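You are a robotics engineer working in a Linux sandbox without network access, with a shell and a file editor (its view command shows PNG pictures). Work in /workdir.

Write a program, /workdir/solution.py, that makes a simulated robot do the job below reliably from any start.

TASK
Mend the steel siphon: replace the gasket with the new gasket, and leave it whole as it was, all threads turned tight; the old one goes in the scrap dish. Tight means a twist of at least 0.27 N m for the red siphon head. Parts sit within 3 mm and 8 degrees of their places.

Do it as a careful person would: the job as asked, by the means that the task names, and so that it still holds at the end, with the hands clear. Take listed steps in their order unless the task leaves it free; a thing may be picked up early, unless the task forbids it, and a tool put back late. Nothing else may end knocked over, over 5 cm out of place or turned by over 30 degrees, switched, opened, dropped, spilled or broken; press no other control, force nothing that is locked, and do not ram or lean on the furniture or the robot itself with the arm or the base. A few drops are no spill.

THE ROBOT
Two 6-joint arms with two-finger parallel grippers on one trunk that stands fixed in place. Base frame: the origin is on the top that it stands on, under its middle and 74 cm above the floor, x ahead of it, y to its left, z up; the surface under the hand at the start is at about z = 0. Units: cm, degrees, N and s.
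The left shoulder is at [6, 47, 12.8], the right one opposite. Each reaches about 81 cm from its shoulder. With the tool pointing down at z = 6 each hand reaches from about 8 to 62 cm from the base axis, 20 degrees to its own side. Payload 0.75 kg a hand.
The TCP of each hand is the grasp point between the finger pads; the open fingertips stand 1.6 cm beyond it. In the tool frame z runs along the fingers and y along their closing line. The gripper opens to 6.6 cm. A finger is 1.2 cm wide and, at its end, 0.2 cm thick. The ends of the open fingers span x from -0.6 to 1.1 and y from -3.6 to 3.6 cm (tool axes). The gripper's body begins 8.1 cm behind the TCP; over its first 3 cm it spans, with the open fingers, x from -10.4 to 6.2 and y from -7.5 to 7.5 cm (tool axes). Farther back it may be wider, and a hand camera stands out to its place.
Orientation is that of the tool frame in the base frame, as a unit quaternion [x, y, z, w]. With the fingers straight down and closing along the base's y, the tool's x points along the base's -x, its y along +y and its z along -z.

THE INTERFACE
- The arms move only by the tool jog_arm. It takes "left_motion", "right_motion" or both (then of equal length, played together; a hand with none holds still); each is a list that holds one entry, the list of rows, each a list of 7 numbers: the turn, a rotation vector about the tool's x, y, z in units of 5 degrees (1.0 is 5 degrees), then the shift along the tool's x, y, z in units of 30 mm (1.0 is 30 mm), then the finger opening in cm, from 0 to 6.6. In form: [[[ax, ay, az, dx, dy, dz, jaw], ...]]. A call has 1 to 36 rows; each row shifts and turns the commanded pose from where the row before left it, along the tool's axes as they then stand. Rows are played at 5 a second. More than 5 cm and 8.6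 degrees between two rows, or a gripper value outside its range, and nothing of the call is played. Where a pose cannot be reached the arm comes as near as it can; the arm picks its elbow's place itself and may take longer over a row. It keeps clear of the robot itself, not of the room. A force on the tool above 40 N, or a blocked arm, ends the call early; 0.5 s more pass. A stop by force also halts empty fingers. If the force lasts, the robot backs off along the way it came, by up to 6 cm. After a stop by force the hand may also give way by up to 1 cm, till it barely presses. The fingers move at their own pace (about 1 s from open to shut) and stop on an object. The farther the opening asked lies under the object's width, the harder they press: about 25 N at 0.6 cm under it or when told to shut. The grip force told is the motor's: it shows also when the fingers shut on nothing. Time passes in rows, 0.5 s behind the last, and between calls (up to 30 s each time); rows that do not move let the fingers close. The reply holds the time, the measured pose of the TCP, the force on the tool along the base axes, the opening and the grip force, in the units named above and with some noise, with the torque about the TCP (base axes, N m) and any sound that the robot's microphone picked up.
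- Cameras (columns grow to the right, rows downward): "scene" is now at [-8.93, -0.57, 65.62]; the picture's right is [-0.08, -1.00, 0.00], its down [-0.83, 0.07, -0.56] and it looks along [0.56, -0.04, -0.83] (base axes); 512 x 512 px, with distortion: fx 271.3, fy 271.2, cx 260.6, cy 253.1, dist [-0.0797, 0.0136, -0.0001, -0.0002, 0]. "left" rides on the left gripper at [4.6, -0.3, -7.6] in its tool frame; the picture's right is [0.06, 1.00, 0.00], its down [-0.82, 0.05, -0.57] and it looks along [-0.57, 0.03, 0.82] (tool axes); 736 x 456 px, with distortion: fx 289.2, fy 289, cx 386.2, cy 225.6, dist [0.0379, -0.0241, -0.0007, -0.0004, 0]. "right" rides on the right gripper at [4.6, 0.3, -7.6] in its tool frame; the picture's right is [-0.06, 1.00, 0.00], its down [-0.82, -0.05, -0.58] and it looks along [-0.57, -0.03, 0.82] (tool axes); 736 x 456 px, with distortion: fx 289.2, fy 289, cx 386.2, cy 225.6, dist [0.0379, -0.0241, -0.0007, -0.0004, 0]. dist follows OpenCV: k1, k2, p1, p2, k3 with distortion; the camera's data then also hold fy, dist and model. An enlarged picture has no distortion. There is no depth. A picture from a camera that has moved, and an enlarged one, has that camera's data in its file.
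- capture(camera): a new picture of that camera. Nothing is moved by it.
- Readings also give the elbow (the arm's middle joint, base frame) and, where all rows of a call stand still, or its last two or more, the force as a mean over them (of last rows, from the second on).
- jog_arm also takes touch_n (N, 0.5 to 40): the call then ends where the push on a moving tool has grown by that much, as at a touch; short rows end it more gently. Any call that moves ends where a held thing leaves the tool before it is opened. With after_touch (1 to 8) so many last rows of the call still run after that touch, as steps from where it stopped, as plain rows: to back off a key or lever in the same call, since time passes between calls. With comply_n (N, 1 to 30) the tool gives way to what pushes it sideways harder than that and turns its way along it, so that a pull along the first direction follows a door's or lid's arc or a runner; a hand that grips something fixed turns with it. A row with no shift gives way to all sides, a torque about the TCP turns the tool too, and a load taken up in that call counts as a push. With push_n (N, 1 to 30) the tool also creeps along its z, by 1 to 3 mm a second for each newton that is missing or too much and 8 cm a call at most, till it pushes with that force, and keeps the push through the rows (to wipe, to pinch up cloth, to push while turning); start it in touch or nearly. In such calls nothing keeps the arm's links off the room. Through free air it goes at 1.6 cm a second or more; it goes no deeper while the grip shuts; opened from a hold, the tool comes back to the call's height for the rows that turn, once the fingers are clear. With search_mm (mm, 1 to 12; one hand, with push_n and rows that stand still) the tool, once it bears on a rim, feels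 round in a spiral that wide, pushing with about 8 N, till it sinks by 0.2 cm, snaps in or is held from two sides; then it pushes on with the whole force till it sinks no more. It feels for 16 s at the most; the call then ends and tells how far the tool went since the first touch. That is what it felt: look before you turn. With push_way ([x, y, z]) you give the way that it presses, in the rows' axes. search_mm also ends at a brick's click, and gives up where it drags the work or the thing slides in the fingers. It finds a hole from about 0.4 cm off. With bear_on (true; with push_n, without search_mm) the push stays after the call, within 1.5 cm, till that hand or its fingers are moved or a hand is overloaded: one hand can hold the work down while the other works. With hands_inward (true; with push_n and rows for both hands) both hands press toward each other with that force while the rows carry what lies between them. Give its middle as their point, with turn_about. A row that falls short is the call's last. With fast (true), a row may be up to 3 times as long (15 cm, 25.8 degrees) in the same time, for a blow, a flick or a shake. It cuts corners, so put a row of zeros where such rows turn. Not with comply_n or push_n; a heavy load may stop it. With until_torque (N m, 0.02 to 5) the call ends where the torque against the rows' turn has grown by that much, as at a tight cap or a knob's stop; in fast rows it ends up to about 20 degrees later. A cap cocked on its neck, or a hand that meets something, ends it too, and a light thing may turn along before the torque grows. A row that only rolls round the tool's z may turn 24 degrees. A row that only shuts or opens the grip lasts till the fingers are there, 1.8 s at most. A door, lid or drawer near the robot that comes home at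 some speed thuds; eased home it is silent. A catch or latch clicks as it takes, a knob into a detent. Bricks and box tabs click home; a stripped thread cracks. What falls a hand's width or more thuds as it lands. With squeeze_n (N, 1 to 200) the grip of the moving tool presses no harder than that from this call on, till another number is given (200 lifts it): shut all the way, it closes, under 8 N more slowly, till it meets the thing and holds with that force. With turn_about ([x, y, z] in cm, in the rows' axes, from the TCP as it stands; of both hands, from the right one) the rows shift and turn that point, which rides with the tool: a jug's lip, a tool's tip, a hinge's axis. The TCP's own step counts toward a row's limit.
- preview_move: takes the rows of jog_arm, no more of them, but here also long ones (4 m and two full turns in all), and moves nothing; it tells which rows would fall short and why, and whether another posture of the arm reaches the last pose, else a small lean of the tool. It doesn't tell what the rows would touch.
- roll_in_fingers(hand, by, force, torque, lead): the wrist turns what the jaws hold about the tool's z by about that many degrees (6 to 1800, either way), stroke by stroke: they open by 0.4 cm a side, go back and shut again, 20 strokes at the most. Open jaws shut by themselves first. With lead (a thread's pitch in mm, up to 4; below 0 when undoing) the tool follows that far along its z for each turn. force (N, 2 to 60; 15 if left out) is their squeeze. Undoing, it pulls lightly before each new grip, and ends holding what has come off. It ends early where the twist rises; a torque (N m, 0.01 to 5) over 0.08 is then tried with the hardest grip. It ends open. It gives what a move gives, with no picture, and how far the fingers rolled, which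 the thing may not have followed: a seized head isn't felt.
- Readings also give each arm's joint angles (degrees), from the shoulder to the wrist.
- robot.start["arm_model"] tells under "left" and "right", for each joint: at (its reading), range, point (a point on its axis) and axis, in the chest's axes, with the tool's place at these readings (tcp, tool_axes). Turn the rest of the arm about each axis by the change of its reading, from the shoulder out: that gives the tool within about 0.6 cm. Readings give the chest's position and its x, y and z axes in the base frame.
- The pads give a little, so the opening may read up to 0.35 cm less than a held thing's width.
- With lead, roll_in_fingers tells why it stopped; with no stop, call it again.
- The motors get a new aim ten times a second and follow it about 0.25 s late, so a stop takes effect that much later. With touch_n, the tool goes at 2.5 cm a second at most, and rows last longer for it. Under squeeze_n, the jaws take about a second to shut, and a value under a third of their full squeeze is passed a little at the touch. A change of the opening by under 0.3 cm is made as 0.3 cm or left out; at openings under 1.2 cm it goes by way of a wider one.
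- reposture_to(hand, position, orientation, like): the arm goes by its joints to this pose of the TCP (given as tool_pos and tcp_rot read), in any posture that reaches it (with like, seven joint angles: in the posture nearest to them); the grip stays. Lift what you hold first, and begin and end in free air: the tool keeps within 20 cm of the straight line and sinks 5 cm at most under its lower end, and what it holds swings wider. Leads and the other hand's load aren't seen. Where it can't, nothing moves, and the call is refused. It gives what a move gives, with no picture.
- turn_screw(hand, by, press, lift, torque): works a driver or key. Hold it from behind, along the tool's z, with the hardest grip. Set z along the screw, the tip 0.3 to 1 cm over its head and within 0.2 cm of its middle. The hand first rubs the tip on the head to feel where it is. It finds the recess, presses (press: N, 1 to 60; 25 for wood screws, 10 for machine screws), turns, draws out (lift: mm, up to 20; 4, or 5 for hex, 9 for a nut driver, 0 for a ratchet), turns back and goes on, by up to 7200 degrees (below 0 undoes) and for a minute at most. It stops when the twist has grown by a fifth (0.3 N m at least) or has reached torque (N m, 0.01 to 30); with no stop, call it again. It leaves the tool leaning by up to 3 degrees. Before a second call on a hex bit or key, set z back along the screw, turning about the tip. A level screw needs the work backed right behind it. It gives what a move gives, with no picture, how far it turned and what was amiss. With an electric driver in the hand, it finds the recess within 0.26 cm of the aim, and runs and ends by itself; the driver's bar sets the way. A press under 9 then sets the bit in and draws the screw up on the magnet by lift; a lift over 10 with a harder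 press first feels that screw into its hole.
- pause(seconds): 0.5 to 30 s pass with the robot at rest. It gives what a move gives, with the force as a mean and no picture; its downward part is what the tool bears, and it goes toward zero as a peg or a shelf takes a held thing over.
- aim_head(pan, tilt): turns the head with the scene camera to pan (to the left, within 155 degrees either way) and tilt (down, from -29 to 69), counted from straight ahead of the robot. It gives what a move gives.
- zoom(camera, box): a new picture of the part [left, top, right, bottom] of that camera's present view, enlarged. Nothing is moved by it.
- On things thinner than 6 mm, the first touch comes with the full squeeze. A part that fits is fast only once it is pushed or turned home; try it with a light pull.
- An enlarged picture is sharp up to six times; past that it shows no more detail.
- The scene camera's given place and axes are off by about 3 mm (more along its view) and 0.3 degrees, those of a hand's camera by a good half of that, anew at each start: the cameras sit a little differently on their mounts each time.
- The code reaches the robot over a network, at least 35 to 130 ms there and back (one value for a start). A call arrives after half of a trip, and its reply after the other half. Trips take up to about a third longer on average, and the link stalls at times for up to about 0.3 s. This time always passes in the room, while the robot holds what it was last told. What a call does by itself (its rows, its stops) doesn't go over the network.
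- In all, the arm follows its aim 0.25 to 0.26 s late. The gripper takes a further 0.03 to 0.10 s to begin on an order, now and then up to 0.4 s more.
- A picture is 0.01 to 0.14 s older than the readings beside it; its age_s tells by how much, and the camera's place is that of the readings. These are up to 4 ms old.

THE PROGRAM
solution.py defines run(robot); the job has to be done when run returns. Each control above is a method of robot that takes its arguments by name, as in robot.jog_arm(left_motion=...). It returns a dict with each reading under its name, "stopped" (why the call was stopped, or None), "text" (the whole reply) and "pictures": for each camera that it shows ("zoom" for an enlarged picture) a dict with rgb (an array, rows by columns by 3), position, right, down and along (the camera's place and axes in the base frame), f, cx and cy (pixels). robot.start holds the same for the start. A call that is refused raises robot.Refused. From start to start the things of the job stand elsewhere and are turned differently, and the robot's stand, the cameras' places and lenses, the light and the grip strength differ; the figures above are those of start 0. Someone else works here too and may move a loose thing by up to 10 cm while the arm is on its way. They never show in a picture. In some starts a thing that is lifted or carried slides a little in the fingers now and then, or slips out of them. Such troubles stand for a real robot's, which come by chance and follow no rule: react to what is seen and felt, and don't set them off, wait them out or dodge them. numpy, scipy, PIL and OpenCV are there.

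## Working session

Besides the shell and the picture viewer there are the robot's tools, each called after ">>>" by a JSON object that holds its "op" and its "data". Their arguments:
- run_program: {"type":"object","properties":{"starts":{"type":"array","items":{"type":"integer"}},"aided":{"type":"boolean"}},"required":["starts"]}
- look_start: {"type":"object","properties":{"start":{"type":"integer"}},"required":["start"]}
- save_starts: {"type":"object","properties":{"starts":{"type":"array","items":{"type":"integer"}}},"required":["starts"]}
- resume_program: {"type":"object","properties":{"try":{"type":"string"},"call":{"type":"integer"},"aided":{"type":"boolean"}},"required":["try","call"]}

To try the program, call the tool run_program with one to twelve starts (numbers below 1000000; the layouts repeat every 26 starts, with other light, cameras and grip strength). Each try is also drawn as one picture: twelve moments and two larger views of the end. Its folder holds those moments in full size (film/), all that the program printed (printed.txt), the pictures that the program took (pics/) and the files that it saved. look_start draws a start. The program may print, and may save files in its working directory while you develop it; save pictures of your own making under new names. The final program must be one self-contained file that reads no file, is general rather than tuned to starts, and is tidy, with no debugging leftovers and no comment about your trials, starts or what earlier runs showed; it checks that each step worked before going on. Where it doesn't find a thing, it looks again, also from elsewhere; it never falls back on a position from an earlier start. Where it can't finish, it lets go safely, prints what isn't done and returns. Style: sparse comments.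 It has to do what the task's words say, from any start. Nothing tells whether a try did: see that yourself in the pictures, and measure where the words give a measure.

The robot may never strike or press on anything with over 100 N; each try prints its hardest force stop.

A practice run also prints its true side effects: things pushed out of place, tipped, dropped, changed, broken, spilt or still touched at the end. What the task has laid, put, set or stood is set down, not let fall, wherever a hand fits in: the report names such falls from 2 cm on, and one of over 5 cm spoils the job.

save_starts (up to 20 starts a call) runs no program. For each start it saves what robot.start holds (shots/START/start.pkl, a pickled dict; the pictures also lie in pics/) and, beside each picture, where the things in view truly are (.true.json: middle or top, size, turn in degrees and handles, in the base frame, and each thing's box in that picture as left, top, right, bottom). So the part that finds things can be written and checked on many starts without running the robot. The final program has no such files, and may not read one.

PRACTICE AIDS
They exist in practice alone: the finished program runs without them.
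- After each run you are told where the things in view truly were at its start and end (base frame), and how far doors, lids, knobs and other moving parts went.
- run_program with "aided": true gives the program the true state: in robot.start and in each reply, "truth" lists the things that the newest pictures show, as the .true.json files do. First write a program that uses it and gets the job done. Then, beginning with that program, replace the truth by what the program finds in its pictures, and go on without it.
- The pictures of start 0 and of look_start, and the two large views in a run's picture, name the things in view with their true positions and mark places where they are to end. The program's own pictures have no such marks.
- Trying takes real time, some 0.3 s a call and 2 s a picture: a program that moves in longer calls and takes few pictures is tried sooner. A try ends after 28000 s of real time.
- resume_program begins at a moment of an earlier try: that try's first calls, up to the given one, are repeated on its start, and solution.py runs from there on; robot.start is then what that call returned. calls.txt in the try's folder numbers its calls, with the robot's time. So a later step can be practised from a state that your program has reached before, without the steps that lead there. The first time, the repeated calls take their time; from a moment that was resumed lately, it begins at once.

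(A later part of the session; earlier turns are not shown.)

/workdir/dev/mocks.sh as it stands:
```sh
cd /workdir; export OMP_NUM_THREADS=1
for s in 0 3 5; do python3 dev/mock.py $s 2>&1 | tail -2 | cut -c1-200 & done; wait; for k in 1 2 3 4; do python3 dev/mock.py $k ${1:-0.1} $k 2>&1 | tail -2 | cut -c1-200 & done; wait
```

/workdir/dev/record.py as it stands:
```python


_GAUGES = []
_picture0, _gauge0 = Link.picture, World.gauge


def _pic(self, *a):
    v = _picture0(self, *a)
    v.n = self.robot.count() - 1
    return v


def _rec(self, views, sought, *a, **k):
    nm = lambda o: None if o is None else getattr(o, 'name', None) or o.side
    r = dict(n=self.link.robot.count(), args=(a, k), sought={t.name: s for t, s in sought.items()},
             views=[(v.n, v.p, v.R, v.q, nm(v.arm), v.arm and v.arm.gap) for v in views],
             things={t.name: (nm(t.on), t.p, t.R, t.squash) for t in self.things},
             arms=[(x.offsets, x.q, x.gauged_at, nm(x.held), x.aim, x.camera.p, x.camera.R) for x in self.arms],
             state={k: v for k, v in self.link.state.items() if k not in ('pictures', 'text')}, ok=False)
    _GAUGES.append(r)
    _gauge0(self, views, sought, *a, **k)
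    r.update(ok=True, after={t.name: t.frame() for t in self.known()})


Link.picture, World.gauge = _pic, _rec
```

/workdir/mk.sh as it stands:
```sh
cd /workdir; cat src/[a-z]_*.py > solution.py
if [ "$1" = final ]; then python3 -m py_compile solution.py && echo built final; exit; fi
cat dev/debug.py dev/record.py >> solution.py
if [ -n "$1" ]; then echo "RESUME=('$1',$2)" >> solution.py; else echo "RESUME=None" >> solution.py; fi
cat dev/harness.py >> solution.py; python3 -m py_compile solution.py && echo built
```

```bash
cd /workdir; cat src/a_arm.py
```

```text
"""Replaces the gasket of a soda siphon.

The left hand unscrews the head and changes the gaskets while the right hand holds the dip tube with its valve and
spring. The motors' readings are some degrees off, so every grasp and fit is measured in pictures first.
"""
from contextlib import suppress
from copy import copy
from itertools import product

import cv2
import numpy as np
from scipy.spatial import ConvexHull, KDTree
from scipy.spatial.transform import Rotation

UP = np.array([0.0, 0.0, 1.0])
FLAT = np.array([1.0, 1.0, 0.0])
EYE = np.eye(3)
OPEN = 6.6
STIFFNESS = np.array([0.75, 3.5, 3.0, 0.7, 0.65, 0.4])  # N m per degree of each joint
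MISREADING = np.array([0.6, 0.7, 0.8, 2.0, 2.0, 3.0])  # degrees that each joint's reading may be off


class Miss(Exception):
    """A step did not work."""


def norm(v):
    return float(np.linalg.norm(v))


def unit(v):
    return np.asarray(v, float) / norm(v)


def wrap(angle, period=360):
    return (angle + period / 2) % period - period / 2


def turn(degrees):
    return cv2.Rodrigues(np.radians(np.asarray(degrees, float)))[0]


def turn_of(R):
    return np.degrees(Rotation.from_matrix(R).as_rotvec())


def heading(v):
    return float(np.degrees(np.arctan2(v[1], v[0])))


def toward(azimuth):
    return turn(UP * azimuth)[:, 0]


def tool_axes(azimuth, pitch=90, roll=0):
    """Fingers toward `azimuth` and `pitch` below level; with no roll the camera is underneath or behind."""
    return turn(UP * azimuth) @ turn([0, 90 + pitch, 0]) @ turn(UP * roll)


class Chain:
    """The kinematics of an arm's six joints."""

    def __init__(self, model, chest):
        self.live = [i for i, axis in enumerate(model['axis']) if norm(axis) > 0.5]
        self.home, self.limits, points, axes = (np.array(model[k], float)[self.live] for k in ('at', 'range', 'point', 'axis'))
        self.points = points + chest
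        self.axes = axes / np.linalg.norm(axes, axis=1, keepdims=True)
        self.tcp = np.array(model['tcp'], float) + chest
        self.R = Rotation.from_matrix(np.array(model['tool_axes'], float).T).as_matrix()
        self.shoulder = self.points[1]
        self.upper, self.fore = norm(self.points[2] - self.points[1]), norm(self.points[4] - self.points[2])
        self.hand = norm(self.tcp - self.points[4])

    def links(self, q):
        """The tool's pose, and a point and the direction of each joint's axis."""
        R, t, points, axes = EYE, np.zeros(3), [], []
        for point, axis, angle in zip(self.points, self.axes, q - self.home):
            points.append(R @ point + t)
            axes.append(R @ axis)
            R = R @ turn(axis * angle)
            t = points[-1] - R @ point
        return R @ self.tcp + t, R @ self.R, np.array(points), np.array(axes)

    def pose(self, q):
        return self.links(q)[:2]

    def solve(self, p, R, q):
        q = np.array(q, float)
        for _ in range(60):
            at, axes_now, points, axes = self.links(q)
            error = np.r_[p - at, 20 * np.radians(turn_of(R @ axes_now.T))]
            if norm(error) < 0.005:
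                break
            J = np.vstack([np.cross(axes, at - points).T, 20 * axes.T])
            step = np.degrees(np.linalg.solve(J.T @ J + 0.5 * np.eye(6), J.T @ error))
            q = np.clip(q + step * min(1.0, 20 / max(np.abs(step).max(), 1e-9)), *self.limits.T)
        return q

    def posture(self, p, R, wrist=(0, 70)):
        """Joint angles for a pose, with the forearm's roll and the wrist's bend near `wrist`; None if out of reach."""
        q = np.array([heading(p - self.shoulder) * np.sign(self.axes[0, 2]), 0, 100, *wrist, 0])
        _, axes_now, _, axes = self.links(q)
        q[5] = np.clip(heading(axes_now.T @ R[:, 0]) * np.sign(axes[5] @ axes_now[:, 2]), -170, 170)
        q = self.solve(p, R, q)
        at, axes_now = self.pose(q)
        room = min((q - self.limits[:, 0]).min(), (self.limits[:, 1] - q).min())
        return q if norm(at - p) + norm(turn_of(R @ axes_now.T)) < 0.2 and room > 5 else None


class Link:
    """Calls the robot and keeps its newest readings."""

    def __init__(self, robot):
        self.robot, self.state = robot, dict(robot.start)
        self.arms = [Arm(self, side) for side in ('left', 'right')]

    def call(self, control, **arguments):
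        try:
            reply = getattr(self.robot, control)(**arguments)
        except self.robot.Refused as refusal:
            raise Miss(f'{control} was refused: {refusal}') from refusal
        self.state.update(reply)
        for arm in self.arms:
            if f'{arm.side}_tool_pos' in reply:
                arm.read()
        return reply

    def picture(self, camera, box=None):
        if box is None:
            return View(self.call('capture', camera=camera)['pictures'][camera])
        return View(self.call('zoom', camera=camera, box=box)['pictures']['zoom'])


class Arm:
    """Moves one arm in true poses, making up for reading errors, sag and joint friction."""

    def __init__(self, link, side):
        self.link, self.side = link, side
        self.chain = Chain(link.state['arm_model'][side], np.array(link.state['chest position'], float))
        self.offsets, self.load, self.way, self.trim = np.zeros((4, 6))
        self.jaw = OPEN
        self.held, self.gauged_at = None, None
        self.read()
        self.command, self.aim = self.reading(), self.q
        self.mount = self.camera = View(link.state['pictures'][side]).seen_from(*self.command)

    def told(self, name):
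        return np.array(self.link.state[f'{self.side}_{name}'], float)

    def reading(self):
        return self.told('tool_pos'), Rotation.from_quat(self.told('tcp_rot')).as_matrix()

    def read(self):
        self.q = self.chain.solve(*self.reading(), self.told('joint angles')[self.chain.live])

    @property
    def gap(self):
        return float(self.told('finger_gap'))

    @property
    def at(self):
        return self.pose(self.q)[0]

    @property
    def goal(self):
        return self.pose(self.aim)

    def pose(self, q):
        return self.chain.pose(q + self.offsets)

    def frame(self, changes=()):
        return self.pose(self.q + (changes[self] if self in changes else 0))

    def adopt(self, change):
        self.offsets, self.gauged_at = self.offsets + change, self.q

    def doubt(self):
        """How far the offsets may be off; that grows with the way from where they were last measured."""
        if self.gauged_at is None:
            return MISREADING
        return MISREADING * min(0.15 + np.abs(self.q - self.gauged_at)[:5].max() / 100, 0.6)

    def bodies(self, q, gap):
        """The gripper and the links as they stand at the true joint angles q."""
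        p, R, points, _ = self.chain.links(q)
        hand = fingers(gap, FINGER_BULK) + [(block, np.zeros(3), EYE) for block in GRIPPER]
        links = []
        for start, end in ((points[1], points[2]), (points[2], points[4])):
            along, across = unit(end - start), unit(np.cross(end - start, UP + 1e-6))
            links.append((LINK, start, np.column_stack([across, np.cross(along, across), along])))
        return [(shape, p + R @ place, R @ axes) for shape, place, axes in hand] + links[::-1]

    def azimuth(self, p):
        return heading(p - self.chain.shoulder)

    def leaned(self, p, R, least=0):
        """R, leaning outward just enough for the arm to reach p."""
        chain = self.chain
        axis = unit(np.cross(p - chain.shoulder, UP))
        for angle in np.arange(least, 45, 0.5):
            tilted = turn(axis * angle) @ R
            if norm(p - chain.hand * tilted[:, 2] - chain.shoulder) < chain.upper + chain.fore - 1.2:
                break
        return tilted

    def shifted(self, q, shift):
        """The true joint angles that shift the tool from where q has it; it leans out before the wrist meets its end."""
        p, R = self.chain.pose(q)
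        for lean in range(0, 45, 3):
            q = self.chain.solve(p + shift, self.leaned(p + shift, R, lean), q)
            if q[4] < self.chain.limits[4, 1] - 5:
                break
        return q

    def raised(self, q, height):
        return self.shifted(q, UP * max(height - self.chain.pose(q)[0][2], 0))

    def backed(self, q, distance):
        return self.shifted(q, -distance * self.chain.pose(q)[1][:, 2])

    def carrying(self, p, yaw):
        """The tool's pose that has the held thing at p as it would rest there, as nearly as the arm's reach allows."""
        R = self.held.resting(yaw) @ self.held.R.T
        R = self.leaned(p - R @ self.held.p, R)
        return p - R @ self.held.p, R

    def lead(self, q):
        """How far the command has to lie beyond q."""
        p, _, points, axes = self.chain.links(q)
        sag = np.zeros(6)
        sag[1:3] = 0.0205 * np.cross(0.75 * points[4] + 0.25 * p - points[1:3], UP) @ axes[1]
        sag[3:5] = 0.011 * axes[3:5] @ np.cross(p - points[4], UP)
        friction = np.array([0.2, 0.15 + 0.5 * abs(sag[1]), 0.4, 0.2, 0.07, 0.12])
        return sag + friction * self.way + self.trim + self.load

    def play(self, poses, **options):
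        rows = []
        for p, R in poses:
            p0, R0 = self.command
            w = turn_of(R0.T @ R)
            n = int(max(norm(p - p0) / 4.5, norm(w) / 8.2)) + 1
            for k in range(n):
                shift = (p - p0) @ R0 @ turn(w * k / n)
                rows.append([*map(float, w / n / 5), *map(float, shift / n / 3), float(self.jaw)])
            self.command = p, R
        for k in range(0, len(rows), 36):
            reply = self.link.call('jog_arm', **{f'{self.side}_motion': [rows[k:k + 36]]}, **options)
            trouble = reply['stopped'] or ('out of reach' in reply['text'] and 'it could not reach its aim')
            if trouble:
                self.aim, self.command = self.q, self.reading()
                self.load[:] = 0
            if self.held and self.gap < self.held.width / 2:
                lost, self.held = self.held, None
                lost.on = lost.p = None
                raise Miss(f'the {lost.name} slipped out of the {self.side} hand')
            if trouble:
                raise Miss(f'the {self.side} arm stopped: {trouble}')

    def follow(self, path, start=None):
        last, poses = self.aim if start is None else start, []
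        for q in path:
            self.way = np.clip(self.way + (q - last) / 0.06, -1, 1)
            poses.append(self.chain.pose(q + self.lead(q)))
            last = q
        self.aim = last
        self.play(poses)

    @staticmethod
    def eased(seconds):
        u = np.linspace(0, 1, int(seconds * 6.25) + 2)[1:]
        return u - 0.25 * np.sin(2 * np.pi * u) / (2 * np.pi)

    def line(self, p, R=None, speed=10.0, rest=0):
        p0, R0 = self.goal
        w = np.zeros(3) if R is None else turn_of(R @ R0.T)
        q, path = self.aim + self.offsets, []
        for s in self.eased(max(norm(p - p0) / speed, norm(w) / 35)):
            q = self.chain.solve(p0 + s * (p - p0), turn(s * w) @ R0, q)
            path.append(q - self.offsets)
        self.follow(path + path[-1:] * rest)

    def back(self, distance, speed=8.0):
        self.line(*self.chain.pose(self.backed(self.aim + self.offsets, distance)), speed=speed)

    def step(self, shift, speed=10.0, rest=0):
        self.line(self.goal[0] + shift, speed=speed, rest=rest)

    def swing(self, q, speed=35.0):
        """Goes by the joints to the readings q."""
        self.follow([self.aim + s * (q - self.aim) for s in self.eased(np.abs(q - self.aim).max() / speed)])

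    def rolled(self, degrees):
        """The aim with the last joint turned, anticlockwise as seen from behind the tool."""
        _, R, _, axes = self.chain.links(self.aim)
        return self.aim - np.eye(6)[5] * degrees * np.sign(axes[5] @ R[:, 2])

    def roll(self, degrees):
        self.swing(self.rolled(degrees), speed=48)

    def wiggle(self, degrees):
        self.follow([self.rolled(degrees * share) for share in (0.5, 1, 1, 0.5, 0, -0.5, -1, -1, -0.5, 0)])

    def stir(self, radius):
        """Goes round in a level spiral, out to that radius and back."""
        (p, R), u = self.goal, np.linspace(0, 1, 33)[1:]
        places = [p + radius * np.sin(np.pi * s) * toward(1080 * s) for s in u]
        self.follow([self.chain.solve(place, R, self.aim + self.offsets) - self.offsets for place in places])

    def twist(self):
        """The torque that resists a clockwise roll."""
        return -float(self.told('moment') @ self.reading()[1][:, 2])

    def settle(self, tolerance=0.05):
        p, R = self.goal
        for corrections in range(4):
            q = self.q
            at, axes = self.pose(q)
            if norm(p - at) > (1.2 if corrections else 2.5):
                self.aim = q
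                self.back(4)
                raise Miss(f'the {self.side} hand is held up')
            if norm(p - at) < tolerance and norm(turn_of(R @ axes.T)) < 8 * tolerance:
                break
            error = self.aim - q
            short = (np.abs(self.way) > 0.9) & (error * self.way > 0)
            self.trim = np.clip(0.9 * self.trim + 0.3 * error * short, -1, 1)
            self.follow([self.aim], start=q)

    def reposture(self, q):
        """Goes to the readings q in one move of the robot's own, which also sets its commanded pose anew."""
        self.way, self.trim, self.load = np.zeros((3, 6))
        q = np.clip(q, *(self.chain.limits + [5, -5]).T)
        p, R = self.chain.pose(q + self.lead(q))
        like = np.zeros(7)
        like[self.chain.live] = q
        self.link.call('reposture_to', hand=self.side, position=p.tolist(),
                       orientation=Rotation.from_matrix(R).as_quat().tolist(), like=like.tolist())
        self.command, self.aim = (p, R), q
        if np.abs(self.q - q).max() > 15:
            self.aim = self.q
            raise Miss(f'the {self.side} arm did not reach its posture')

    def grip(self, jaw, squeeze=200):
        self.jaw = jaw
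        self.play([self.command] * 2, squeeze_n=squeeze)

    def hold(self, thing):
        """Notes that a thing is now between the fingers, which have centred it."""
        (p, R), (origin, axes) = thing.frame(), self.frame()
        if thing.round:
            R = turn(UP * (heading(axes[:, 1]) - 90))
        thing.on, thing.p, thing.R = self, (p - origin) @ axes * [1, 0, 1], axes.T @ R
        self.held = thing

    def release(self, jaw=OPEN):
        self.held = None
        self.grip(jaw)

    def press(self, newtons):
        """Leans on the joints so that the tool pushes down with that force where it stands."""
        p, _, points, axes = self.chain.links(self.aim)
        self.load = np.cross(axes, p - points) @ (-UP * newtons) / 100 / STIFFNESS
        self.follow([self.aim] * 2)

    def lag(self):
        return self.at[2] - self.goal[0][2]

    def lower(self, height):
        """Sinks in small steps until the held thing stands, as it should at about that height; tells whether it does."""
        least = self.lag()
        for _ in range(40):
            self.step(-0.2 * UP, speed=2)
            least, above = min(least, self.lag()), self.held.at[2] - height
            if self.lag() > least + (0.35 if above < 0.4 else 0.7):
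                self.follow([self.q], start=self.q)
                return True
            if above < -1.5:
                break
        return False

    def look(self, box=None):
        """A picture of the hand's camera, placed in the tool's frame."""
        taken = self.link.picture(self.side, box)
        R = taken.R.T @ self.mount.R
        self.q = self.chain.solve(taken.p - R @ self.mount.p, R, self.q)
        view = taken.moved(self.camera.p, self.camera.R)
        view.arm, view.q, view.cover = self, self.q, (copy(view), fingers(self.gap, FINGER_BULK))
        return view

    def placed(self, view, change=0.0):
        return view.carried(*self.pose(view.q + change))

    def calibrate_camera(self):
        """Finds how the camera sits on its mount from where it sees the fingertips."""
        view = self.link.picture(self.side).moved(self.mount.p, self.mount.R)
        tips = fingers(self.gap, FINGER_TIP) + fingers(self.gap, FINGER_ROOT)
        x, agreeing, wanted = fit(lambda x: [(view.shifted(x), tips)], [0.2] * 6, (24, 12, 6, 3))
        if agreeing.sum() < 0.6 * wanted.sum():
            raise Miss(f'the {self.side} camera does not show its fingertips clearly')
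        self.camera = view.shifted(x)
```

```bash
cd /workdir; sed -n 1,345p src/e_job.py
```

```text
PINCH = np.array([0.33, 0, 1.3])  # the place on the pads that takes a gasket's flange
CONE, SKIRT = 5.0, 2.8  # heights of the grips on the head, for turning and for carrying
FIRM, TIGHT = 0.3, 0.5  # N m beyond the drag of the free thread; a weak grip slips between the two
ON_THREAD = (0, 0, 0.1, 0, 0, 10)
IN_NECK = (0.03, 0.03, 0.1, 0, 0, 0)
ASKEW = (0.1, 0.1, 0.3, 6, 6, 0)
GASKET_IN_HAND = (0.25, 0.05, 0.25, 3, 5, 0)
TUBE_IN_HAND = (0.2, 0.05, 0.2, 0, 4, 2)
HEAD_IN_HAND = (0.2, 0.05, 0.3, 1, 3, 4)
ALL_ROUND = np.outer(sorted(range(-168, 181, 12), key=abs), np.eye(6)[5])
SLID = np.outer([0, 0.4, 0.8, -0.4, 1.3, -0.8], np.eye(6)[2])
HANGING = [[4.5 * np.sin(swing), 0, slide + 4.5 * np.cos(swing) - 4.5, 0, np.degrees(swing), 0]
           for slide, swing in ((2.2, 0), (3, 0), (3.8, 0), (3.5, 0.4), (3.5, -0.4), (3.5, 0.8), (3.5, -0.8))]
HEAD_SHIFTED = np.vstack([SLID, ALL_ROUND[1:7], HANGING])  # the ways in which the head may move in the fingers
ASLANT = (-47, -50, -44)  # degrees from plumb of a hand that takes a fallen head to stand it up
NARROW, SOFT = 5.2, 18  # the opening (cm) and the squeeze (N) for a gasket


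class Job(World):
    def __init__(self, robot):
        super().__init__(robot)
        self.undone, self.off_centre, self.drag = 0.0, 0.0, []
        self.label = self.first_label = self.missed = None
        self.mark = self.first_mark = None  # how the tight head is turned against the bottle's label

    def steps(self):
        return [('finding the parts', self.survey), ('taking the head off', self.take_head_off),
                ('lifting the dip tube out', self.lift_tube), ('taking the old gasket out', self.take_old_gasket),
                ('fitting the new gasket', self.fit_new_gasket), ('putting the dip tube back', self.return_tube),
                ('putting the head on', self.put_head_on), ('tightening the head', self.tighten),
                ('putting the old gasket in the dish', self.scrap_old_gasket)]

    def survey(self):
        for arm in self.arms:
            arm.reposture(arm.q)
            arm.calibrate_camera()
        for arm in self.arms:
            self.rest(arm)
        self.link.call('aim_head', pan=8, tilt=60)
        self.head.put(self.bottle, UP * HEAD_TIGHT)
        view = self.overview()
        for thing in (self.bottle, self.head, self.dish, self.stand, self.new):
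            if not self.spot(thing, view) and thing is not self.stand:
                self.find(thing)
        self.map_table(view)

    # Taking and setting down

    def grasp_pose(self, thing, R):
        if thing.tip:
            return thing.p + (2.15 - 0.4 * R[:, 0] @ thing.R[:, 2]) * thing.R[:, 2], R
        if thing is self.head:
            return thing.at + UP * SKIRT, R
        return thing.at + UP * ((0.9 if thing.on else 1.05) + 0.4 * norm(R[:2, 2])) - R @ PINCH, R

    def plan_grasp(self, arm, thing, ignored=()):
        """The best posture for a grasp, from ever wider choices."""
        if thing.tip == 180:
            choices = [(thing.yaw + np.array([-90, 90]), tilts, 0.8) for tilts in ((-40, 40), (-30, 30, -50, 50))]
        elif thing.tip:
            axis = heading(thing.R[:, 2])
            choices = [([axis], ASLANT, 0.8), ([axis, axis + 180], range(-30, 31, 10), 0.8),
                       (axis + np.array([-10, 0, 10, 170, 180, 190]), range(-40, 41, 5), 0.25)]
        elif thing is self.head:
            # Only one way round lets the wrist set the head on the bottle as it stood.
            side = 180 * (abs(wrap(self.first_mark + self.label - arm.azimuth(self.bottle.p))) > 90)
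            across, tilts = thing.yaw + side + np.array([0, -12, 12, -24, 24]), range(-20, 21, 5)
            choices = [(across[:1], [0], 0.8), (across, [0], 0.8), (across, tilts, 0.25), (across + 180, tilts, 0.25)]
        elif thing.on:
            choices = [(range(0, 360, 15), [0], 0.8), (range(0, 360, 5), [0], 0.25)]
        else:
            choices = [(range(0, 360, 15), range(-30, 31, 15), 0.8), (range(0, 360, 5), range(-35, 36, 5), 0.25)]
        for azimuths, tilts, least in choices:
            poses = [self.grasp_pose(thing, tool_axes(azimuth, 90 - tilt)) for azimuth in azimuths for tilt in tilts]
            with suppress(Miss):
                return self.plan(arm, poses, (thing, *ignored), self.opening(thing), least=least)
        raise Miss(f'the {arm.side} hand cannot get at the {thing.name}')

    def opening(self, thing):
        return OPEN if thing is self.head or thing.on else NARROW

    def grasp(self, arm, thing, ignored=()):
        """Comes down on a thing, measuring it twice on the way, and shuts the fingers on it."""
        big = thing is self.head
        q = self.plan_grasp(arm, thing, ignored)
        R, planned = arm.chain.pose(q)[1], thing.at
        arm.grip(self.opening(thing))
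        self.travel(arm, arm.backed(q, 10 if big else 6))
        for distance, reach in ((8 if big else 2.5, 3), (0, 1)):
            arm.settle(0.1)
            yaw = thing.yaw
            if big:
                self.gauge([arm.look()], {thing: thing.play(LOOSE)}, reach, 0.7, ALL_ROUND)
            else:
                spread = thing.play(LOOSE) if thing.on is None else ASKEW if thing.p[2] > SEAT + 0.3 else IN_NECK
                self.gauge([arm.look()], {thing: spread}, reach, 0.45)
            if norm(thing.at - planned) > 2.5 or abs(wrap(thing.yaw - yaw)) > 20:
                raise Miss(f'the {thing.name} has been moved')
            p, R = self.grasp_pose(thing, turn(UP * (thing.yaw - yaw)) @ R)
            arm.line(p - distance * R[:, 2], R, speed=5)
        arm.settle()
        if thing.on:
            self.feel_for_flange(arm)
        self.shut(arm, thing, 200 if big else SOFT)
        arm.hold(thing)
        if not big:
            thing.squash = np.diag([1, arm.gap / 3.7, 1])

    @staticmethod
    def feel_for_flange(arm):
        """For a deep pinch the fingers begin on the steel neck, and creep up until rubber gives between them."""
        for _ in range(5):
            arm.grip(0, SOFT)
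            if arm.gap < 3.4:
                break
            arm.grip(NARROW)
            arm.step(UP * 0.2, speed=2)
            arm.settle()

    @staticmethod
    def shut(arm, thing, squeeze=200):
        arm.grip(0, squeeze)
        if not -0.6 < arm.gap - thing.width < 0.3:
            gap = arm.gap
            arm.release()
            arm.back(3)
            raise Miss(f'the fingers shut to {gap:.1f} cm, not on the {thing.name}')

    def locate(self, thing):
        """Makes sure of a thing's place; one that a grasp has just missed is sought all over the table."""
        seen = self.look_round()
        if thing is self.missed or thing not in seen:
            self.missed = None
            self.find(thing)

    def retrieve(self, thing, height):
        """Looks for the head or the tube when it has slipped: first on the bottle, then on the table."""
        if thing.p is None:
            self.rest(self.right if thing is self.tube else self.left)
            self.look_round()
            thing.put(self.bottle, UP * height)
            if not self.spot(thing, self.overview(self.bottle.p + UP * 12, 14)):
                thing.on = thing.p = None
                if thing is self.tube:
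                    raise Miss('the dip tube is neither in the hand nor in the bottle')
                self.find(thing)

    def trace(self, gasket):
        """Looks whether a gasket that has slipped or been put in is in the neck; if not, it is sought on the table."""
        if gasket.p is None or gasket.on is self.bottle:
            self.rest(self.left)
            self.look_round()
            if self.neck_empty():
                gasket.on = gasket.p = None
                self.find(gasket)
            elif gasket.p is None:
                gasket.put(self.bottle, UP * (SEAT + 0.4))

    def pick(self, arm, thing):
        if arm.held is not thing:
            self.locate(thing)
            if thing.tip:
                self.stand_head_up()
            self.lift(arm, thing)

    def lift(self, arm, thing):
        self.missed = thing
        self.grasp(arm, thing)
        self.missed = None
        arm.back(6)

    def gets_at(self, arm, thing):
        with suppress(Miss):
            self.plan_grasp(arm, thing)
            return True
        return False

    def stand_head_up(self):
        """A fallen head is taken aslant from its top end, so that the hand still points down when it stands again."""
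        head = self.head
        for _ in range(4):
            arm = self.left if self.gets_at(self.left, head) else self.right
            self.lift(arm, head)
            head.tip = min(STANCES[1:3], key=lambda tip: turn([tip, 0, 0])[2] @ head.R[2])
            if head.R[2, 2] < -0.5 and head.R[0, 2] < 0:
                head.tip = 0
            self.park(arm, [self.left])
            self.rest(arm)
            self.locate(head)
            if not head.tip:
                return
        raise Miss('the head does not stand upright')

    def lay_down(self, arm, by_sight):
        """Lays a fallen head where the left hand can take it aslant."""
        lying = copy(self.head)
        for place in self.free_places(arm, [self.left], 13):
            for yaw in self.left.azimuth(place) + np.sign(lying.tip) * 90 + np.arange(-90, 91, 30):
                lying.lay(place, yaw, lying.tip)
                grasp = self.grasp_pose(lying, tool_axes(heading(lying.R[:, 2]), 90 - ASLANT[0]))
                try:
                    self.plan(self.left, [grasp], [self.head], least=1.2)
                    q = self.plan_carry(arm, lying.p, [yaw])
                except Miss:
                    continue
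                self.tried.append(place)
                return self.set_down(arm, lying.p, q, by_sight)
        raise Miss('there is no free place for the head')

    def plan_carry(self, arm, place, yaws=range(0, 360, 15), **options):
        return self.plan(arm, [arm.carrying(place, yaw) for yaw in yaws], **options)

    @staticmethod
    def yaw_at(arm, q):
        """How the held thing is turned at the true joint angles q."""
        return heading(arm.chain.pose(q)[1] @ arm.held.R[:, 0])

    @staticmethod
    def check_upright(thing):
        if thing.frame()[1][2] @ thing.resting(0)[2] < 0.92:
            raise Miss(f'the {thing.name} has swung in the fingers')

    def set_down(self, arm, place, q, by_sight=True):
        thing, yaw = arm.held, self.yaw_at(arm, q)
        self.travel(arm, arm.backed(q, 6))
        arm.settle(0.1)
        if by_sight:
            spread, guesses = (HEAD_IN_HAND, HEAD_SHIFTED) if thing is self.head else (GASKET_IN_HAND, SLID)
            view = arm.look()
            self.gauge([view, self.overview(place)], {thing: spread}, 1, 0.5, guesses)
            self.check_upright(thing)
            if self.over_dish(place):
                self.gauge([view], {self.dish: self.dish.play(LOOSE)}, 1.5, 0.45)
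                if norm((self.dish.p - place) * FLAT) > 2:
                    raise Miss('the dish has been moved')
            arm.line(*arm.carrying(place + UP * 1.2, yaw), speed=5)
        if not arm.lower(place[2]):
            raise Miss(f'the {thing.name} met nothing to stand on')
        thing.put(None, thing.at * FLAT + UP * place[2], thing.yaw, thing.tip)
        arm.release()
        arm.back(8)

    def park(self, arm, takers, by_sight=True):
        """Sets the held thing down where the takers can get it again."""
        thing = arm.held
        self.look_round()
        if thing.tip:
            return self.lay_down(arm, by_sight)
        for least in (1.5, 0.8):
            for place in self.free_places(arm, takers, 13 if thing is self.head else 9):
                standing = copy(thing)
                standing.put(None, place)
                try:
                    q = self.plan_carry(arm, place, least=least)
                    for taker in set(takers) - {arm}:
                        self.plan(taker, [self.grasp_pose(standing, tool_axes(azimuth)) for azimuth in range(0, 360, 15)])
                except Miss:
                    continue
                self.tried.append(place)
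                return self.set_down(arm, place, q, by_sight)
        raise Miss(f'there is no free place for the {thing.name}')

    # The thread

    def gauge_head(self, way):
        """Measures from above how far the head is undone; gives the hand's heading that leaves most to turn that way."""
        arm, head = self.left, self.head
        head.p = UP * np.clip(HEAD_TIGHT + PITCH * self.undone / 360, HEAD_TIGHT, HEAD_LOOSE)
        azimuth = arm.azimuth(head.at)
        for reach in (4, 1.5) if arm.doubt()[0] > 0.2 * MISREADING[0] else (1.5,):
            facing = azimuth + way * (wrap(way * (head.yaw - azimuth) + 35, 180) - 35)
            p = head.at + UP * 11.5
            self.travel(arm, self.plan(arm, [(p, arm.leaned(p, tool_axes(facing)))]))
            arm.settle(0.1)
            self.gauge([arm.look()], {head: ON_THREAD}, reach, 0.7, ALL_ROUND)
        self.label = self.label_heading()
        if self.mark is None:
            self.align_scene()
            self.first_label = self.label
            self.mark = self.first_mark = head.yaw - self.label
        self.undone += wrap(head.yaw - self.label - self.mark - self.undone)
        return facing + wrap(head.yaw - facing, 180)

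    def seize_head(self, way, height):
        """Grips the head across its lever for turning it that way (1 undoes); gives how far the wrist can then turn."""
        arm, head = self.left, self.head
        facing = self.gauge_head(way)
        R = tool_axes(facing)
        for above in (8.5, height):
            p = head.at + UP * above + R[:, 0] * self.off_centre * (way > 0)
            arm.line(p, arm.leaned(p, R), speed=6)
        arm.settle()
        self.shut(arm, head)
        return 100 - way * wrap(facing - arm.azimuth(head.at))

    def turn_head(self, degrees):
        self.left.roll(degrees)
        self.head.R = turn(UP * degrees) @ self.head.R
        self.undone += degrees

    def leave_head(self):
        self.left.press(0)
        self.left.release()
        self.left.back(6.5)

    def take_head_off(self):
        """The bottle stands loose, so the hand presses it on the table whenever it turns the head."""
        arm, head = self.left, self.head
        self.look_round()
        self.retrieve(head, HEAD_LOOSE)
        if head.on is self.bottle:
            for _ in range(12):
                if self.undone > THREAD + 5:
                    break
                stroke = min(self.seize_head(1, CONE), THREAD + 15 - self.undone)
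                p, R = arm.frame()
                arm.press(20 if self.undone < 40 else 14)
                self.turn_head(stroke)
                if stroke > 150:
                    # An off-centre grip rocks the bottle; it shows in how far half a turn pushes the hand aside.
                    self.off_centre = np.clip(self.off_centre + 0.35 * (arm.at - p) @ R[:, 0], -0.6, 0.6)
                self.leave_head()
            self.seize_head(1, SKIRT)
            start = arm.at[2]
            arm.step(UP * 0.3, speed=2)
            self.turn_head(15)
            arm.step(UP * 0.9, speed=2, rest=2)
            free = arm.at[2] > start + 0.6
            if free:
                arm.step(UP * 1.5, speed=2)
            if not free or self.bottle_lifted():
                arm.step(UP * (start - arm.goal[0][2]), speed=2)
                self.leave_head()
                self.undone -= 360
                raise Miss('the head is still on its thread')
            head.p = head.p + UP * (arm.at[2] - start)
            arm.hold(head)
            if self.tube.p is None:
                self.tube.put(self.bottle, UP * FLANGE)
                self.old.put(self.bottle, UP * SEAT)
            arm.back(7, speed=4)
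        if arm.held:
            self.park(arm, [arm])
```

```bash
cd /workdir; sed -n 345,679p src/e_job.py
```

```text
            self.park(arm, [arm])
        self.rest(arm)
        self.locate(head)

    def put_head_on(self):
        """The thread takes where the head is set down, so it is set down turned as it stood when tight."""
        arm, head = self.left, self.head
        if head.p is None:
            self.retrieve(head, HEAD_LOOSE)
            self.mark, self.undone = head.yaw - self.label, THREAD
        if head.on is self.bottle:
            return
        for holder in self.arms:
            if holder.held:
                # A grasp that has failed once is taken anew at a freer place.
                self.park(holder, [arm])
                self.rest(holder)
        self.go(self.right, self.folded(self.right, True))
        self.locate(self.bottle)
        self.label = self.label_heading()
        self.pick(arm, head)
        if head.at[1] < self.bottle.p[1] + 5:
            self.rest(arm)  # makes way for the right hand, whose camera watches the fit
        self.go_level(*self.level_pose(15, 23.5))
        yaw, between = self.first_mark + self.label, self.bottle.p + UP * (FLANGE + 3.2)
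        q = self.plan_carry(arm, self.bottle.p + UP * HEAD_LOOSE, [yaw], ignored=(self.bottle, self.tube, self.new))
        self.travel(arm, arm.raised(q, FLANGE + 9))
        for height in (FLANGE + 5.2, FLANGE + 2.0, FLANGE + 1.3):
            arm.settle()
            views = [arm.look(), self.closeup(self.right, between, 7), self.overview(between, 9)]
            self.gauge(views, {head: HEAD_IN_HAND, self.tube: IN_NECK}, 1.2, 0.55, HEAD_SHIFTED)
            self.check_upright(head)
            arm.line(*arm.carrying(self.tube.at * FLAT + UP * height, yaw), speed=3)
        arm.settle()
        self.sink_head(yaw)
        self.right.back(7)
        stroke = 100 + (arm.aim + arm.offsets)[5]
        poses = [arm.carrying(self.bottle.p + UP * HEAD_LOOSE, yaw - stroke * k / 3) for k in (1, 2, 3)]
        self.mark, self.undone, arm.held = yaw - self.label, THREAD - stroke, None
        head.put(self.bottle, UP * HEAD_LOOSE, yaw - stroke)
        for pose in poses:
            arm.line(*pose)
        self.leave_head()

    def sink_head(self, yaw):
        """Feels the head's way past the edges of the tube's flange and of the gasket, and presses it on the thread."""
        arm, axis = self.left, self.tube.at * FLAT
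        for height in (FLANGE + 0.3, FLANGE - 0.6):
            arm.line(*arm.carrying(axis + UP * height, yaw), speed=2, rest=2)
            if arm.lag() > 0.25:
                arm.stir(0.3)
        arm.line(*arm.carrying(axis + UP * HEAD_LOOSE, yaw), speed=2, rest=2)
        if arm.lag() < 1.4:
            arm.press(9)
        if arm.lag() > 0.6:
            arm.press(0)
            arm.back(7, speed=4)
            raise Miss('the head did not go over the dip tube')

    def screw_home(self):
        """Turns the head stroke by stroke until the twist has risen well beyond the drag of the free thread."""
        arm = self.left
        for _ in range(12):
            stroke = self.seize_head(-1, CONE)
            arm.press(20 if self.undone < stroke + 40 else 14)
            twist, firm = 0.0, 0
            while stroke > 1 and firm < 4:
                degrees = min(stroke, 4 if twist > 0.12 else np.clip(self.undone - 35, 6, 65))
                self.turn_head(-degrees)
                stroke -= degrees
                if self.undone > 60 or not self.drag:
                    self.drag.append(arm.twist())
                twist = arm.twist() - np.median(self.drag)
                firm += 4 if twist > TIGHT else twist > FIRM
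            self.leave_head()
            if firm >= 4:
                break
        else:
            raise Miss('the head did not come tight')
        self.gauge_head(-1)

    def turn_bottle(self, degrees):
        """With its weight eased, the bottle turns along with its tight head."""
        way = 1 if degrees > 0 else -1
        stroke = self.seize_head(way, CONE)
        self.left.press(-3)
        self.turn_head(way * min(abs(degrees), stroke))
        self.leave_head()

    def tighten(self):
        self.rest(self.right)
        self.look_round()
        self.screw_home()
        if self.undone > 100:
            self.take_head_off()
            self.put_head_on()
            raise Miss('the head jammed on its thread and was put on anew')
        drift = wrap(self.label - self.first_label)
        if abs(drift) > 18:
            self.turn_bottle(-drift)
        if abs(drift) > 18 or self.undone > 5:
            self.screw_home()
        self.rest(self.left)

    # The dip tube, with its valve and spring

    def closeup(self, arm, point, radius):
        return arm.look(arm.camera.carried(*arm.frame()).box(point, radius))

    def level_pose(self, short, height):
        """The right hand level, pointing at the bottle's axis from that far off."""
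        R = tool_axes(self.right.azimuth(self.bottle.p) + 25, 15, 180)
        return self.bottle.p + UP * height - short * R[:, 2], R

    def go_level(self, p, R):
        q = self.right.chain.posture(p, R, LEVEL_WRIST)
        if q is None:
            raise Miss('the right hand cannot reach the bottle')
        self.go(self.right, q)

    def lift_tube(self):
        arm, tube = self.right, self.tube
        self.retrieve(tube, FLANGE)
        if arm.held is not tube:
            self.look_round()
            arm.grip(OPEN)
            self.go_level(*self.level_pose(9, FLANGE + 1))
            for short, reach in ((4, 4), (0.5, 1)):
                arm.settle(0.1)
                self.gauge([arm.look()], {tube: IN_NECK}, reach)
                arm.line(*self.level_pose(short, FLANGE + 0.75), speed=4)
            arm.settle()
            self.shut(arm, tube)
            arm.hold(tube)
            arm.step(UP * 1.5, speed=3)
        arm.step(UP * (FLANGE + 17.5 - tube.at[2]), speed=5)
        self.gauge([arm.look(), self.overview(self.bottle.p + UP * 25)], {tube: TUBE_IN_HAND, self.old: IN_NECK}, least=0.4)
        arm.swing(arm.aim - 40 * np.eye(6)[0], speed=15)

    def hover_tube(self):
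        """Brings the tube's lower end over the bottle's mouth; gives how the tube is turned there."""
        arm = self.right
        yaw = heading(self.level_pose(0, 0)[1] @ self.tube.R[:, 0])
        q = arm.chain.posture(*arm.carrying(self.bottle.p + UP * (FLANGE + 17.5), yaw), LEVEL_WRIST)
        if q is None:
            raise Miss('the right hand cannot reach the bottle')
        arm.swing(q - arm.offsets, speed=15)
        arm.settle()
        return yaw

    def return_tube(self):
        arm, tube = self.right, self.tube
        self.rest(self.left)
        self.retrieve(tube, FLANGE)
        if tube.on is self.bottle:
            return
        self.look_round()
        gasket = {thing: IN_NECK for thing in (self.old, self.new) if thing.on is self.bottle and not self.neck_empty()}
        yaw = self.hover_tube()
        for attempt in range(5):
            views = [arm.look(), self.overview(self.bottle.p + UP * 26, 12)]
            self.gauge(views, {tube: TUBE_IN_HAND, **gasket}, 1.0 if attempt == 0 else 0, 0.45)
            p, R = tube.frame()
            if attempt and norm((p - 15 * R[:, 2] - self.bottle.p) * FLAT) < 0.1:
                break
            arm.line(*arm.carrying(self.bottle.p + UP * (FLANGE + 15.5), yaw), speed=3)
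            arm.settle()
        self.sink_tube(yaw)
        self.gauge([arm.look()], {tube: (0.05, 0.05, 0.4, 0, 0, 0)})

    def sink_tube(self, yaw):
        """Feels for the hole with the tube's end, and lets the tube down into it."""
        arm = self.right
        arm.line(*arm.carrying(self.bottle.p + UP * (FLANGE + 14.5), yaw), speed=2, rest=1)
        for radius in (0.35, 0.6, 0.9):
            if arm.lag() > 0.1:
                arm.stir(radius)
        for depth in (1.1, 2.5):
            arm.line(*arm.carrying(self.bottle.p + UP * (FLANGE + 15 - depth), yaw), speed=2, rest=1)
            if arm.lag() > 0.4:
                arm.step(UP * (depth + 2), speed=3)
                raise Miss('the dip tube missed the hole')
        arm.line(*arm.carrying(self.bottle.p + UP * (FLANGE + 1), yaw), speed=4)
        arm.lower(FLANGE)
        self.tube.put(self.bottle, UP * FLANGE)
        arm.release()
        arm.back(6)

    # The gaskets

    def take_old_gasket(self):
        arm, old = self.left, self.old
        self.trace(old)
        if old.on is self.bottle:
            self.grasp(arm, old, [self.bottle])
            start, pull = arm.at[2], 2.0
            for _ in range(24):
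                # The gasket is worked out with a pull that stays under the bottle's weight.
                arm.press(-pull)
                arm.wiggle(16)
                rise = arm.at[2] - start
                if rise > 0.85:
                    arm.step(UP * 2, speed=3)
                    break
                pull += np.clip(0.7 * (arm.told('ft_force')[2] + 4.5), -4, 2) + 2 * (rise > 0.5)
            arm.press(0)
            if rise <= 0.85 or self.bottle_lifted():
                arm.step(UP * (start + 0.3 - arm.goal[0][2]), speed=2)
                old.put(self.bottle, UP * SEAT)
                arm.release()
                raise Miss('the old gasket did not come out')
            arm.back(4)
        if arm.held:
            self.park(arm, self.arms)

    def fit_new_gasket(self):
        arm, new = self.left, self.new
        self.trace(new)
        if new.on is not self.bottle:
            self.pick(arm, new)
            rim = self.bottle.p + UP * RIM
            q = self.plan_carry(arm, rim + UP, gap=arm.gap, watched=rim)
            yaw = self.yaw_at(arm, q)
            aside = -2.5 * unit((arm.chain.pose(q)[1] @ arm.camera.p + 0.01 * arm.chain.pose(q)[1][:, 0]) * FLAT)
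            self.travel(arm, arm.chain.solve(*arm.carrying(rim + 2.5 * UP + aside, yaw), q))
            for reach, height in ((2.5, 0.7), (0, 0.3)):
                arm.settle()
                views = [arm.look(), self.overview(rim - 7 * UP, 13)]
                self.gauge(views, {new: GASKET_IN_HAND, self.bottle: self.bottle.play(STEADY)}, reach, 0.45)
                arm.line(*arm.carrying(self.bottle.p + UP * (RIM + height), yaw), speed=3)
            arm.settle()
            arm.line(*arm.carrying(self.bottle.p + UP * (SEAT - 0.1), yaw), speed=1.5)
            arm.wiggle(8)
            new.put(self.bottle, UP * (SEAT + 0.2))
            arm.release()
            arm.back(4)
        self.seat(new)

    def seat(self, gasket):
        """Presses a gasket home with the fingertips."""
        arm = self.left
        R = arm.chain.pose(self.plan_grasp(arm, gasket, [self.bottle]))[1]
        top = lambda height: self.bottle.p + UP * (FLANGE + height) - R @ [0.3, 0, 1.67]
        self.travel(arm, arm.chain.posture(top(3), R))
        arm.settle(0.1)
        self.gauge([arm.look()], {gasket: ASKEW})
        arm.grip(2.2)
        arm.line(top(0.9), R, speed=4)
        arm.settle()
        arm.line(top(0), R, speed=2)
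        for newtons in range(10, 27, 4):
            arm.press(newtons)
            if norm(arm.told('ft_force')) > 29:
                break
        arm.press(0)
        arm.back(3)
        arm.grip(OPEN)
        gasket.put(self.bottle, UP * SEAT)
        self.gauge([arm.look(), self.overview(self.bottle.p + UP * 11, 13)], {gasket: (0.03, 0.03, 0.3, 2, 2, 0)})
        if gasket.p[2] > SEAT + 0.3:
            raise Miss('the new gasket is not home')

    def scrap_old_gasket(self):
        arm, old = self.right, self.old
        self.locate(self.dish)
        if arm.held is not old:
            self.pass_over(old)
        self.pick(arm, old)
        place = self.dish.p + UP * DISH_FLOOR
        self.set_down(arm, place, self.plan_carry(arm, place))
        self.rest(arm)
        if all(norm((patch - place) * FLAT) > 2.5 for patch in self.overview(place, 10).blobs(*old.patch)):
            raise Miss('the old gasket is not in the dish')

    def pass_over(self, thing):
        """Has the left hand bring a thing nearer if the right hand cannot get at it."""
        if not self.left.held:
            self.locate(thing)
            if self.gets_at(self.right, thing):
                return
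        self.pick(self.left, thing)
        self.park(self.left, self.arms)
        self.rest(self.left)

    # Trouble

    def recover(self):
        """Frees the hands of whatever they were working on, and brings them into open air."""
        for arm in self.arms:
            with suppress(Miss):
                if arm.load.any():
                    arm.press(0)
                if not arm.held and arm.gap < OPEN - 0.3:
                    arm.release()
                    arm.back(4)
                arm.line(*arm.chain.pose(arm.raised(arm.aim + arm.offsets, self.travel_height(arm))), speed=6)
            with suppress(Miss):
                arm.reposture(arm.q)
            arm.gauged_at = None
        for arm in self.arms:
            with suppress(Miss):
                if not arm.held:
                    self.rest(arm)

    def give_up(self):
        """Puts down what the hands still hold, in the end by feel alone."""
        for by_sight in (True, True, False, False):
            for arm in self.arms:
                if arm.held:
                    with suppress(Miss):
                        if arm.held is not self.tube:
                            self.park(arm, [arm], by_sight)
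                        elif by_sight:
                            self.return_tube()
                        else:
                            self.sink_tube(self.hover_tube())
                    self.recover()


def run(robot):
    job = Job(robot)
    steps = job.steps()
    for done, (name, step) in enumerate(steps):
        for _ in range(6):
            try:
                step()
                break
            except Miss as miss:
                print(f'While {name}: {miss}.')
                job.recover()
        else:
            job.give_up()
            print('Not done:', ', '.join(name for name, _ in steps[done:]) + '.')
            return
    print('The gasket is replaced, the head is tight and the old gasket is in the dish.')
```

```bash
cd /workdir; export OMP_NUM_THREADS=1; ./mk.sh; timeout 560 bash dev/mocks.sh 0.1 2>&1 | tail -30
```

```text
built
The gasket is replaced, the head is tight and the old gasket is in the dish.
clock 660 jogs 363 [None, None]
The gasket is replaced, the head is tight and the old gasket is in the dish.
clock 648 jogs 361 [None, None]
The gasket is replaced, the head is tight and the old gasket is in the dish.
clock 654 jogs 360 [None, None]
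The gasket is replaced, the head is tight and the old gasket is in the dish.
clock 813 jogs 442 [None, None]
The gasket is replaced, the head is tight and the old gasket is in the dish.
clock 767 jogs 427 [None, None]
The gasket is replaced, the head is tight and the old gasket is in the dish.
clock 936 jogs 516 [None, None]
Not done: finding the parts, taking the head off, lifting the dip tube out, taking the old gasket out, fitting the new gasket, putting the dip tube back, putting the head on, tightening the head, putt
clock 266 jogs 180 [None, None]
```

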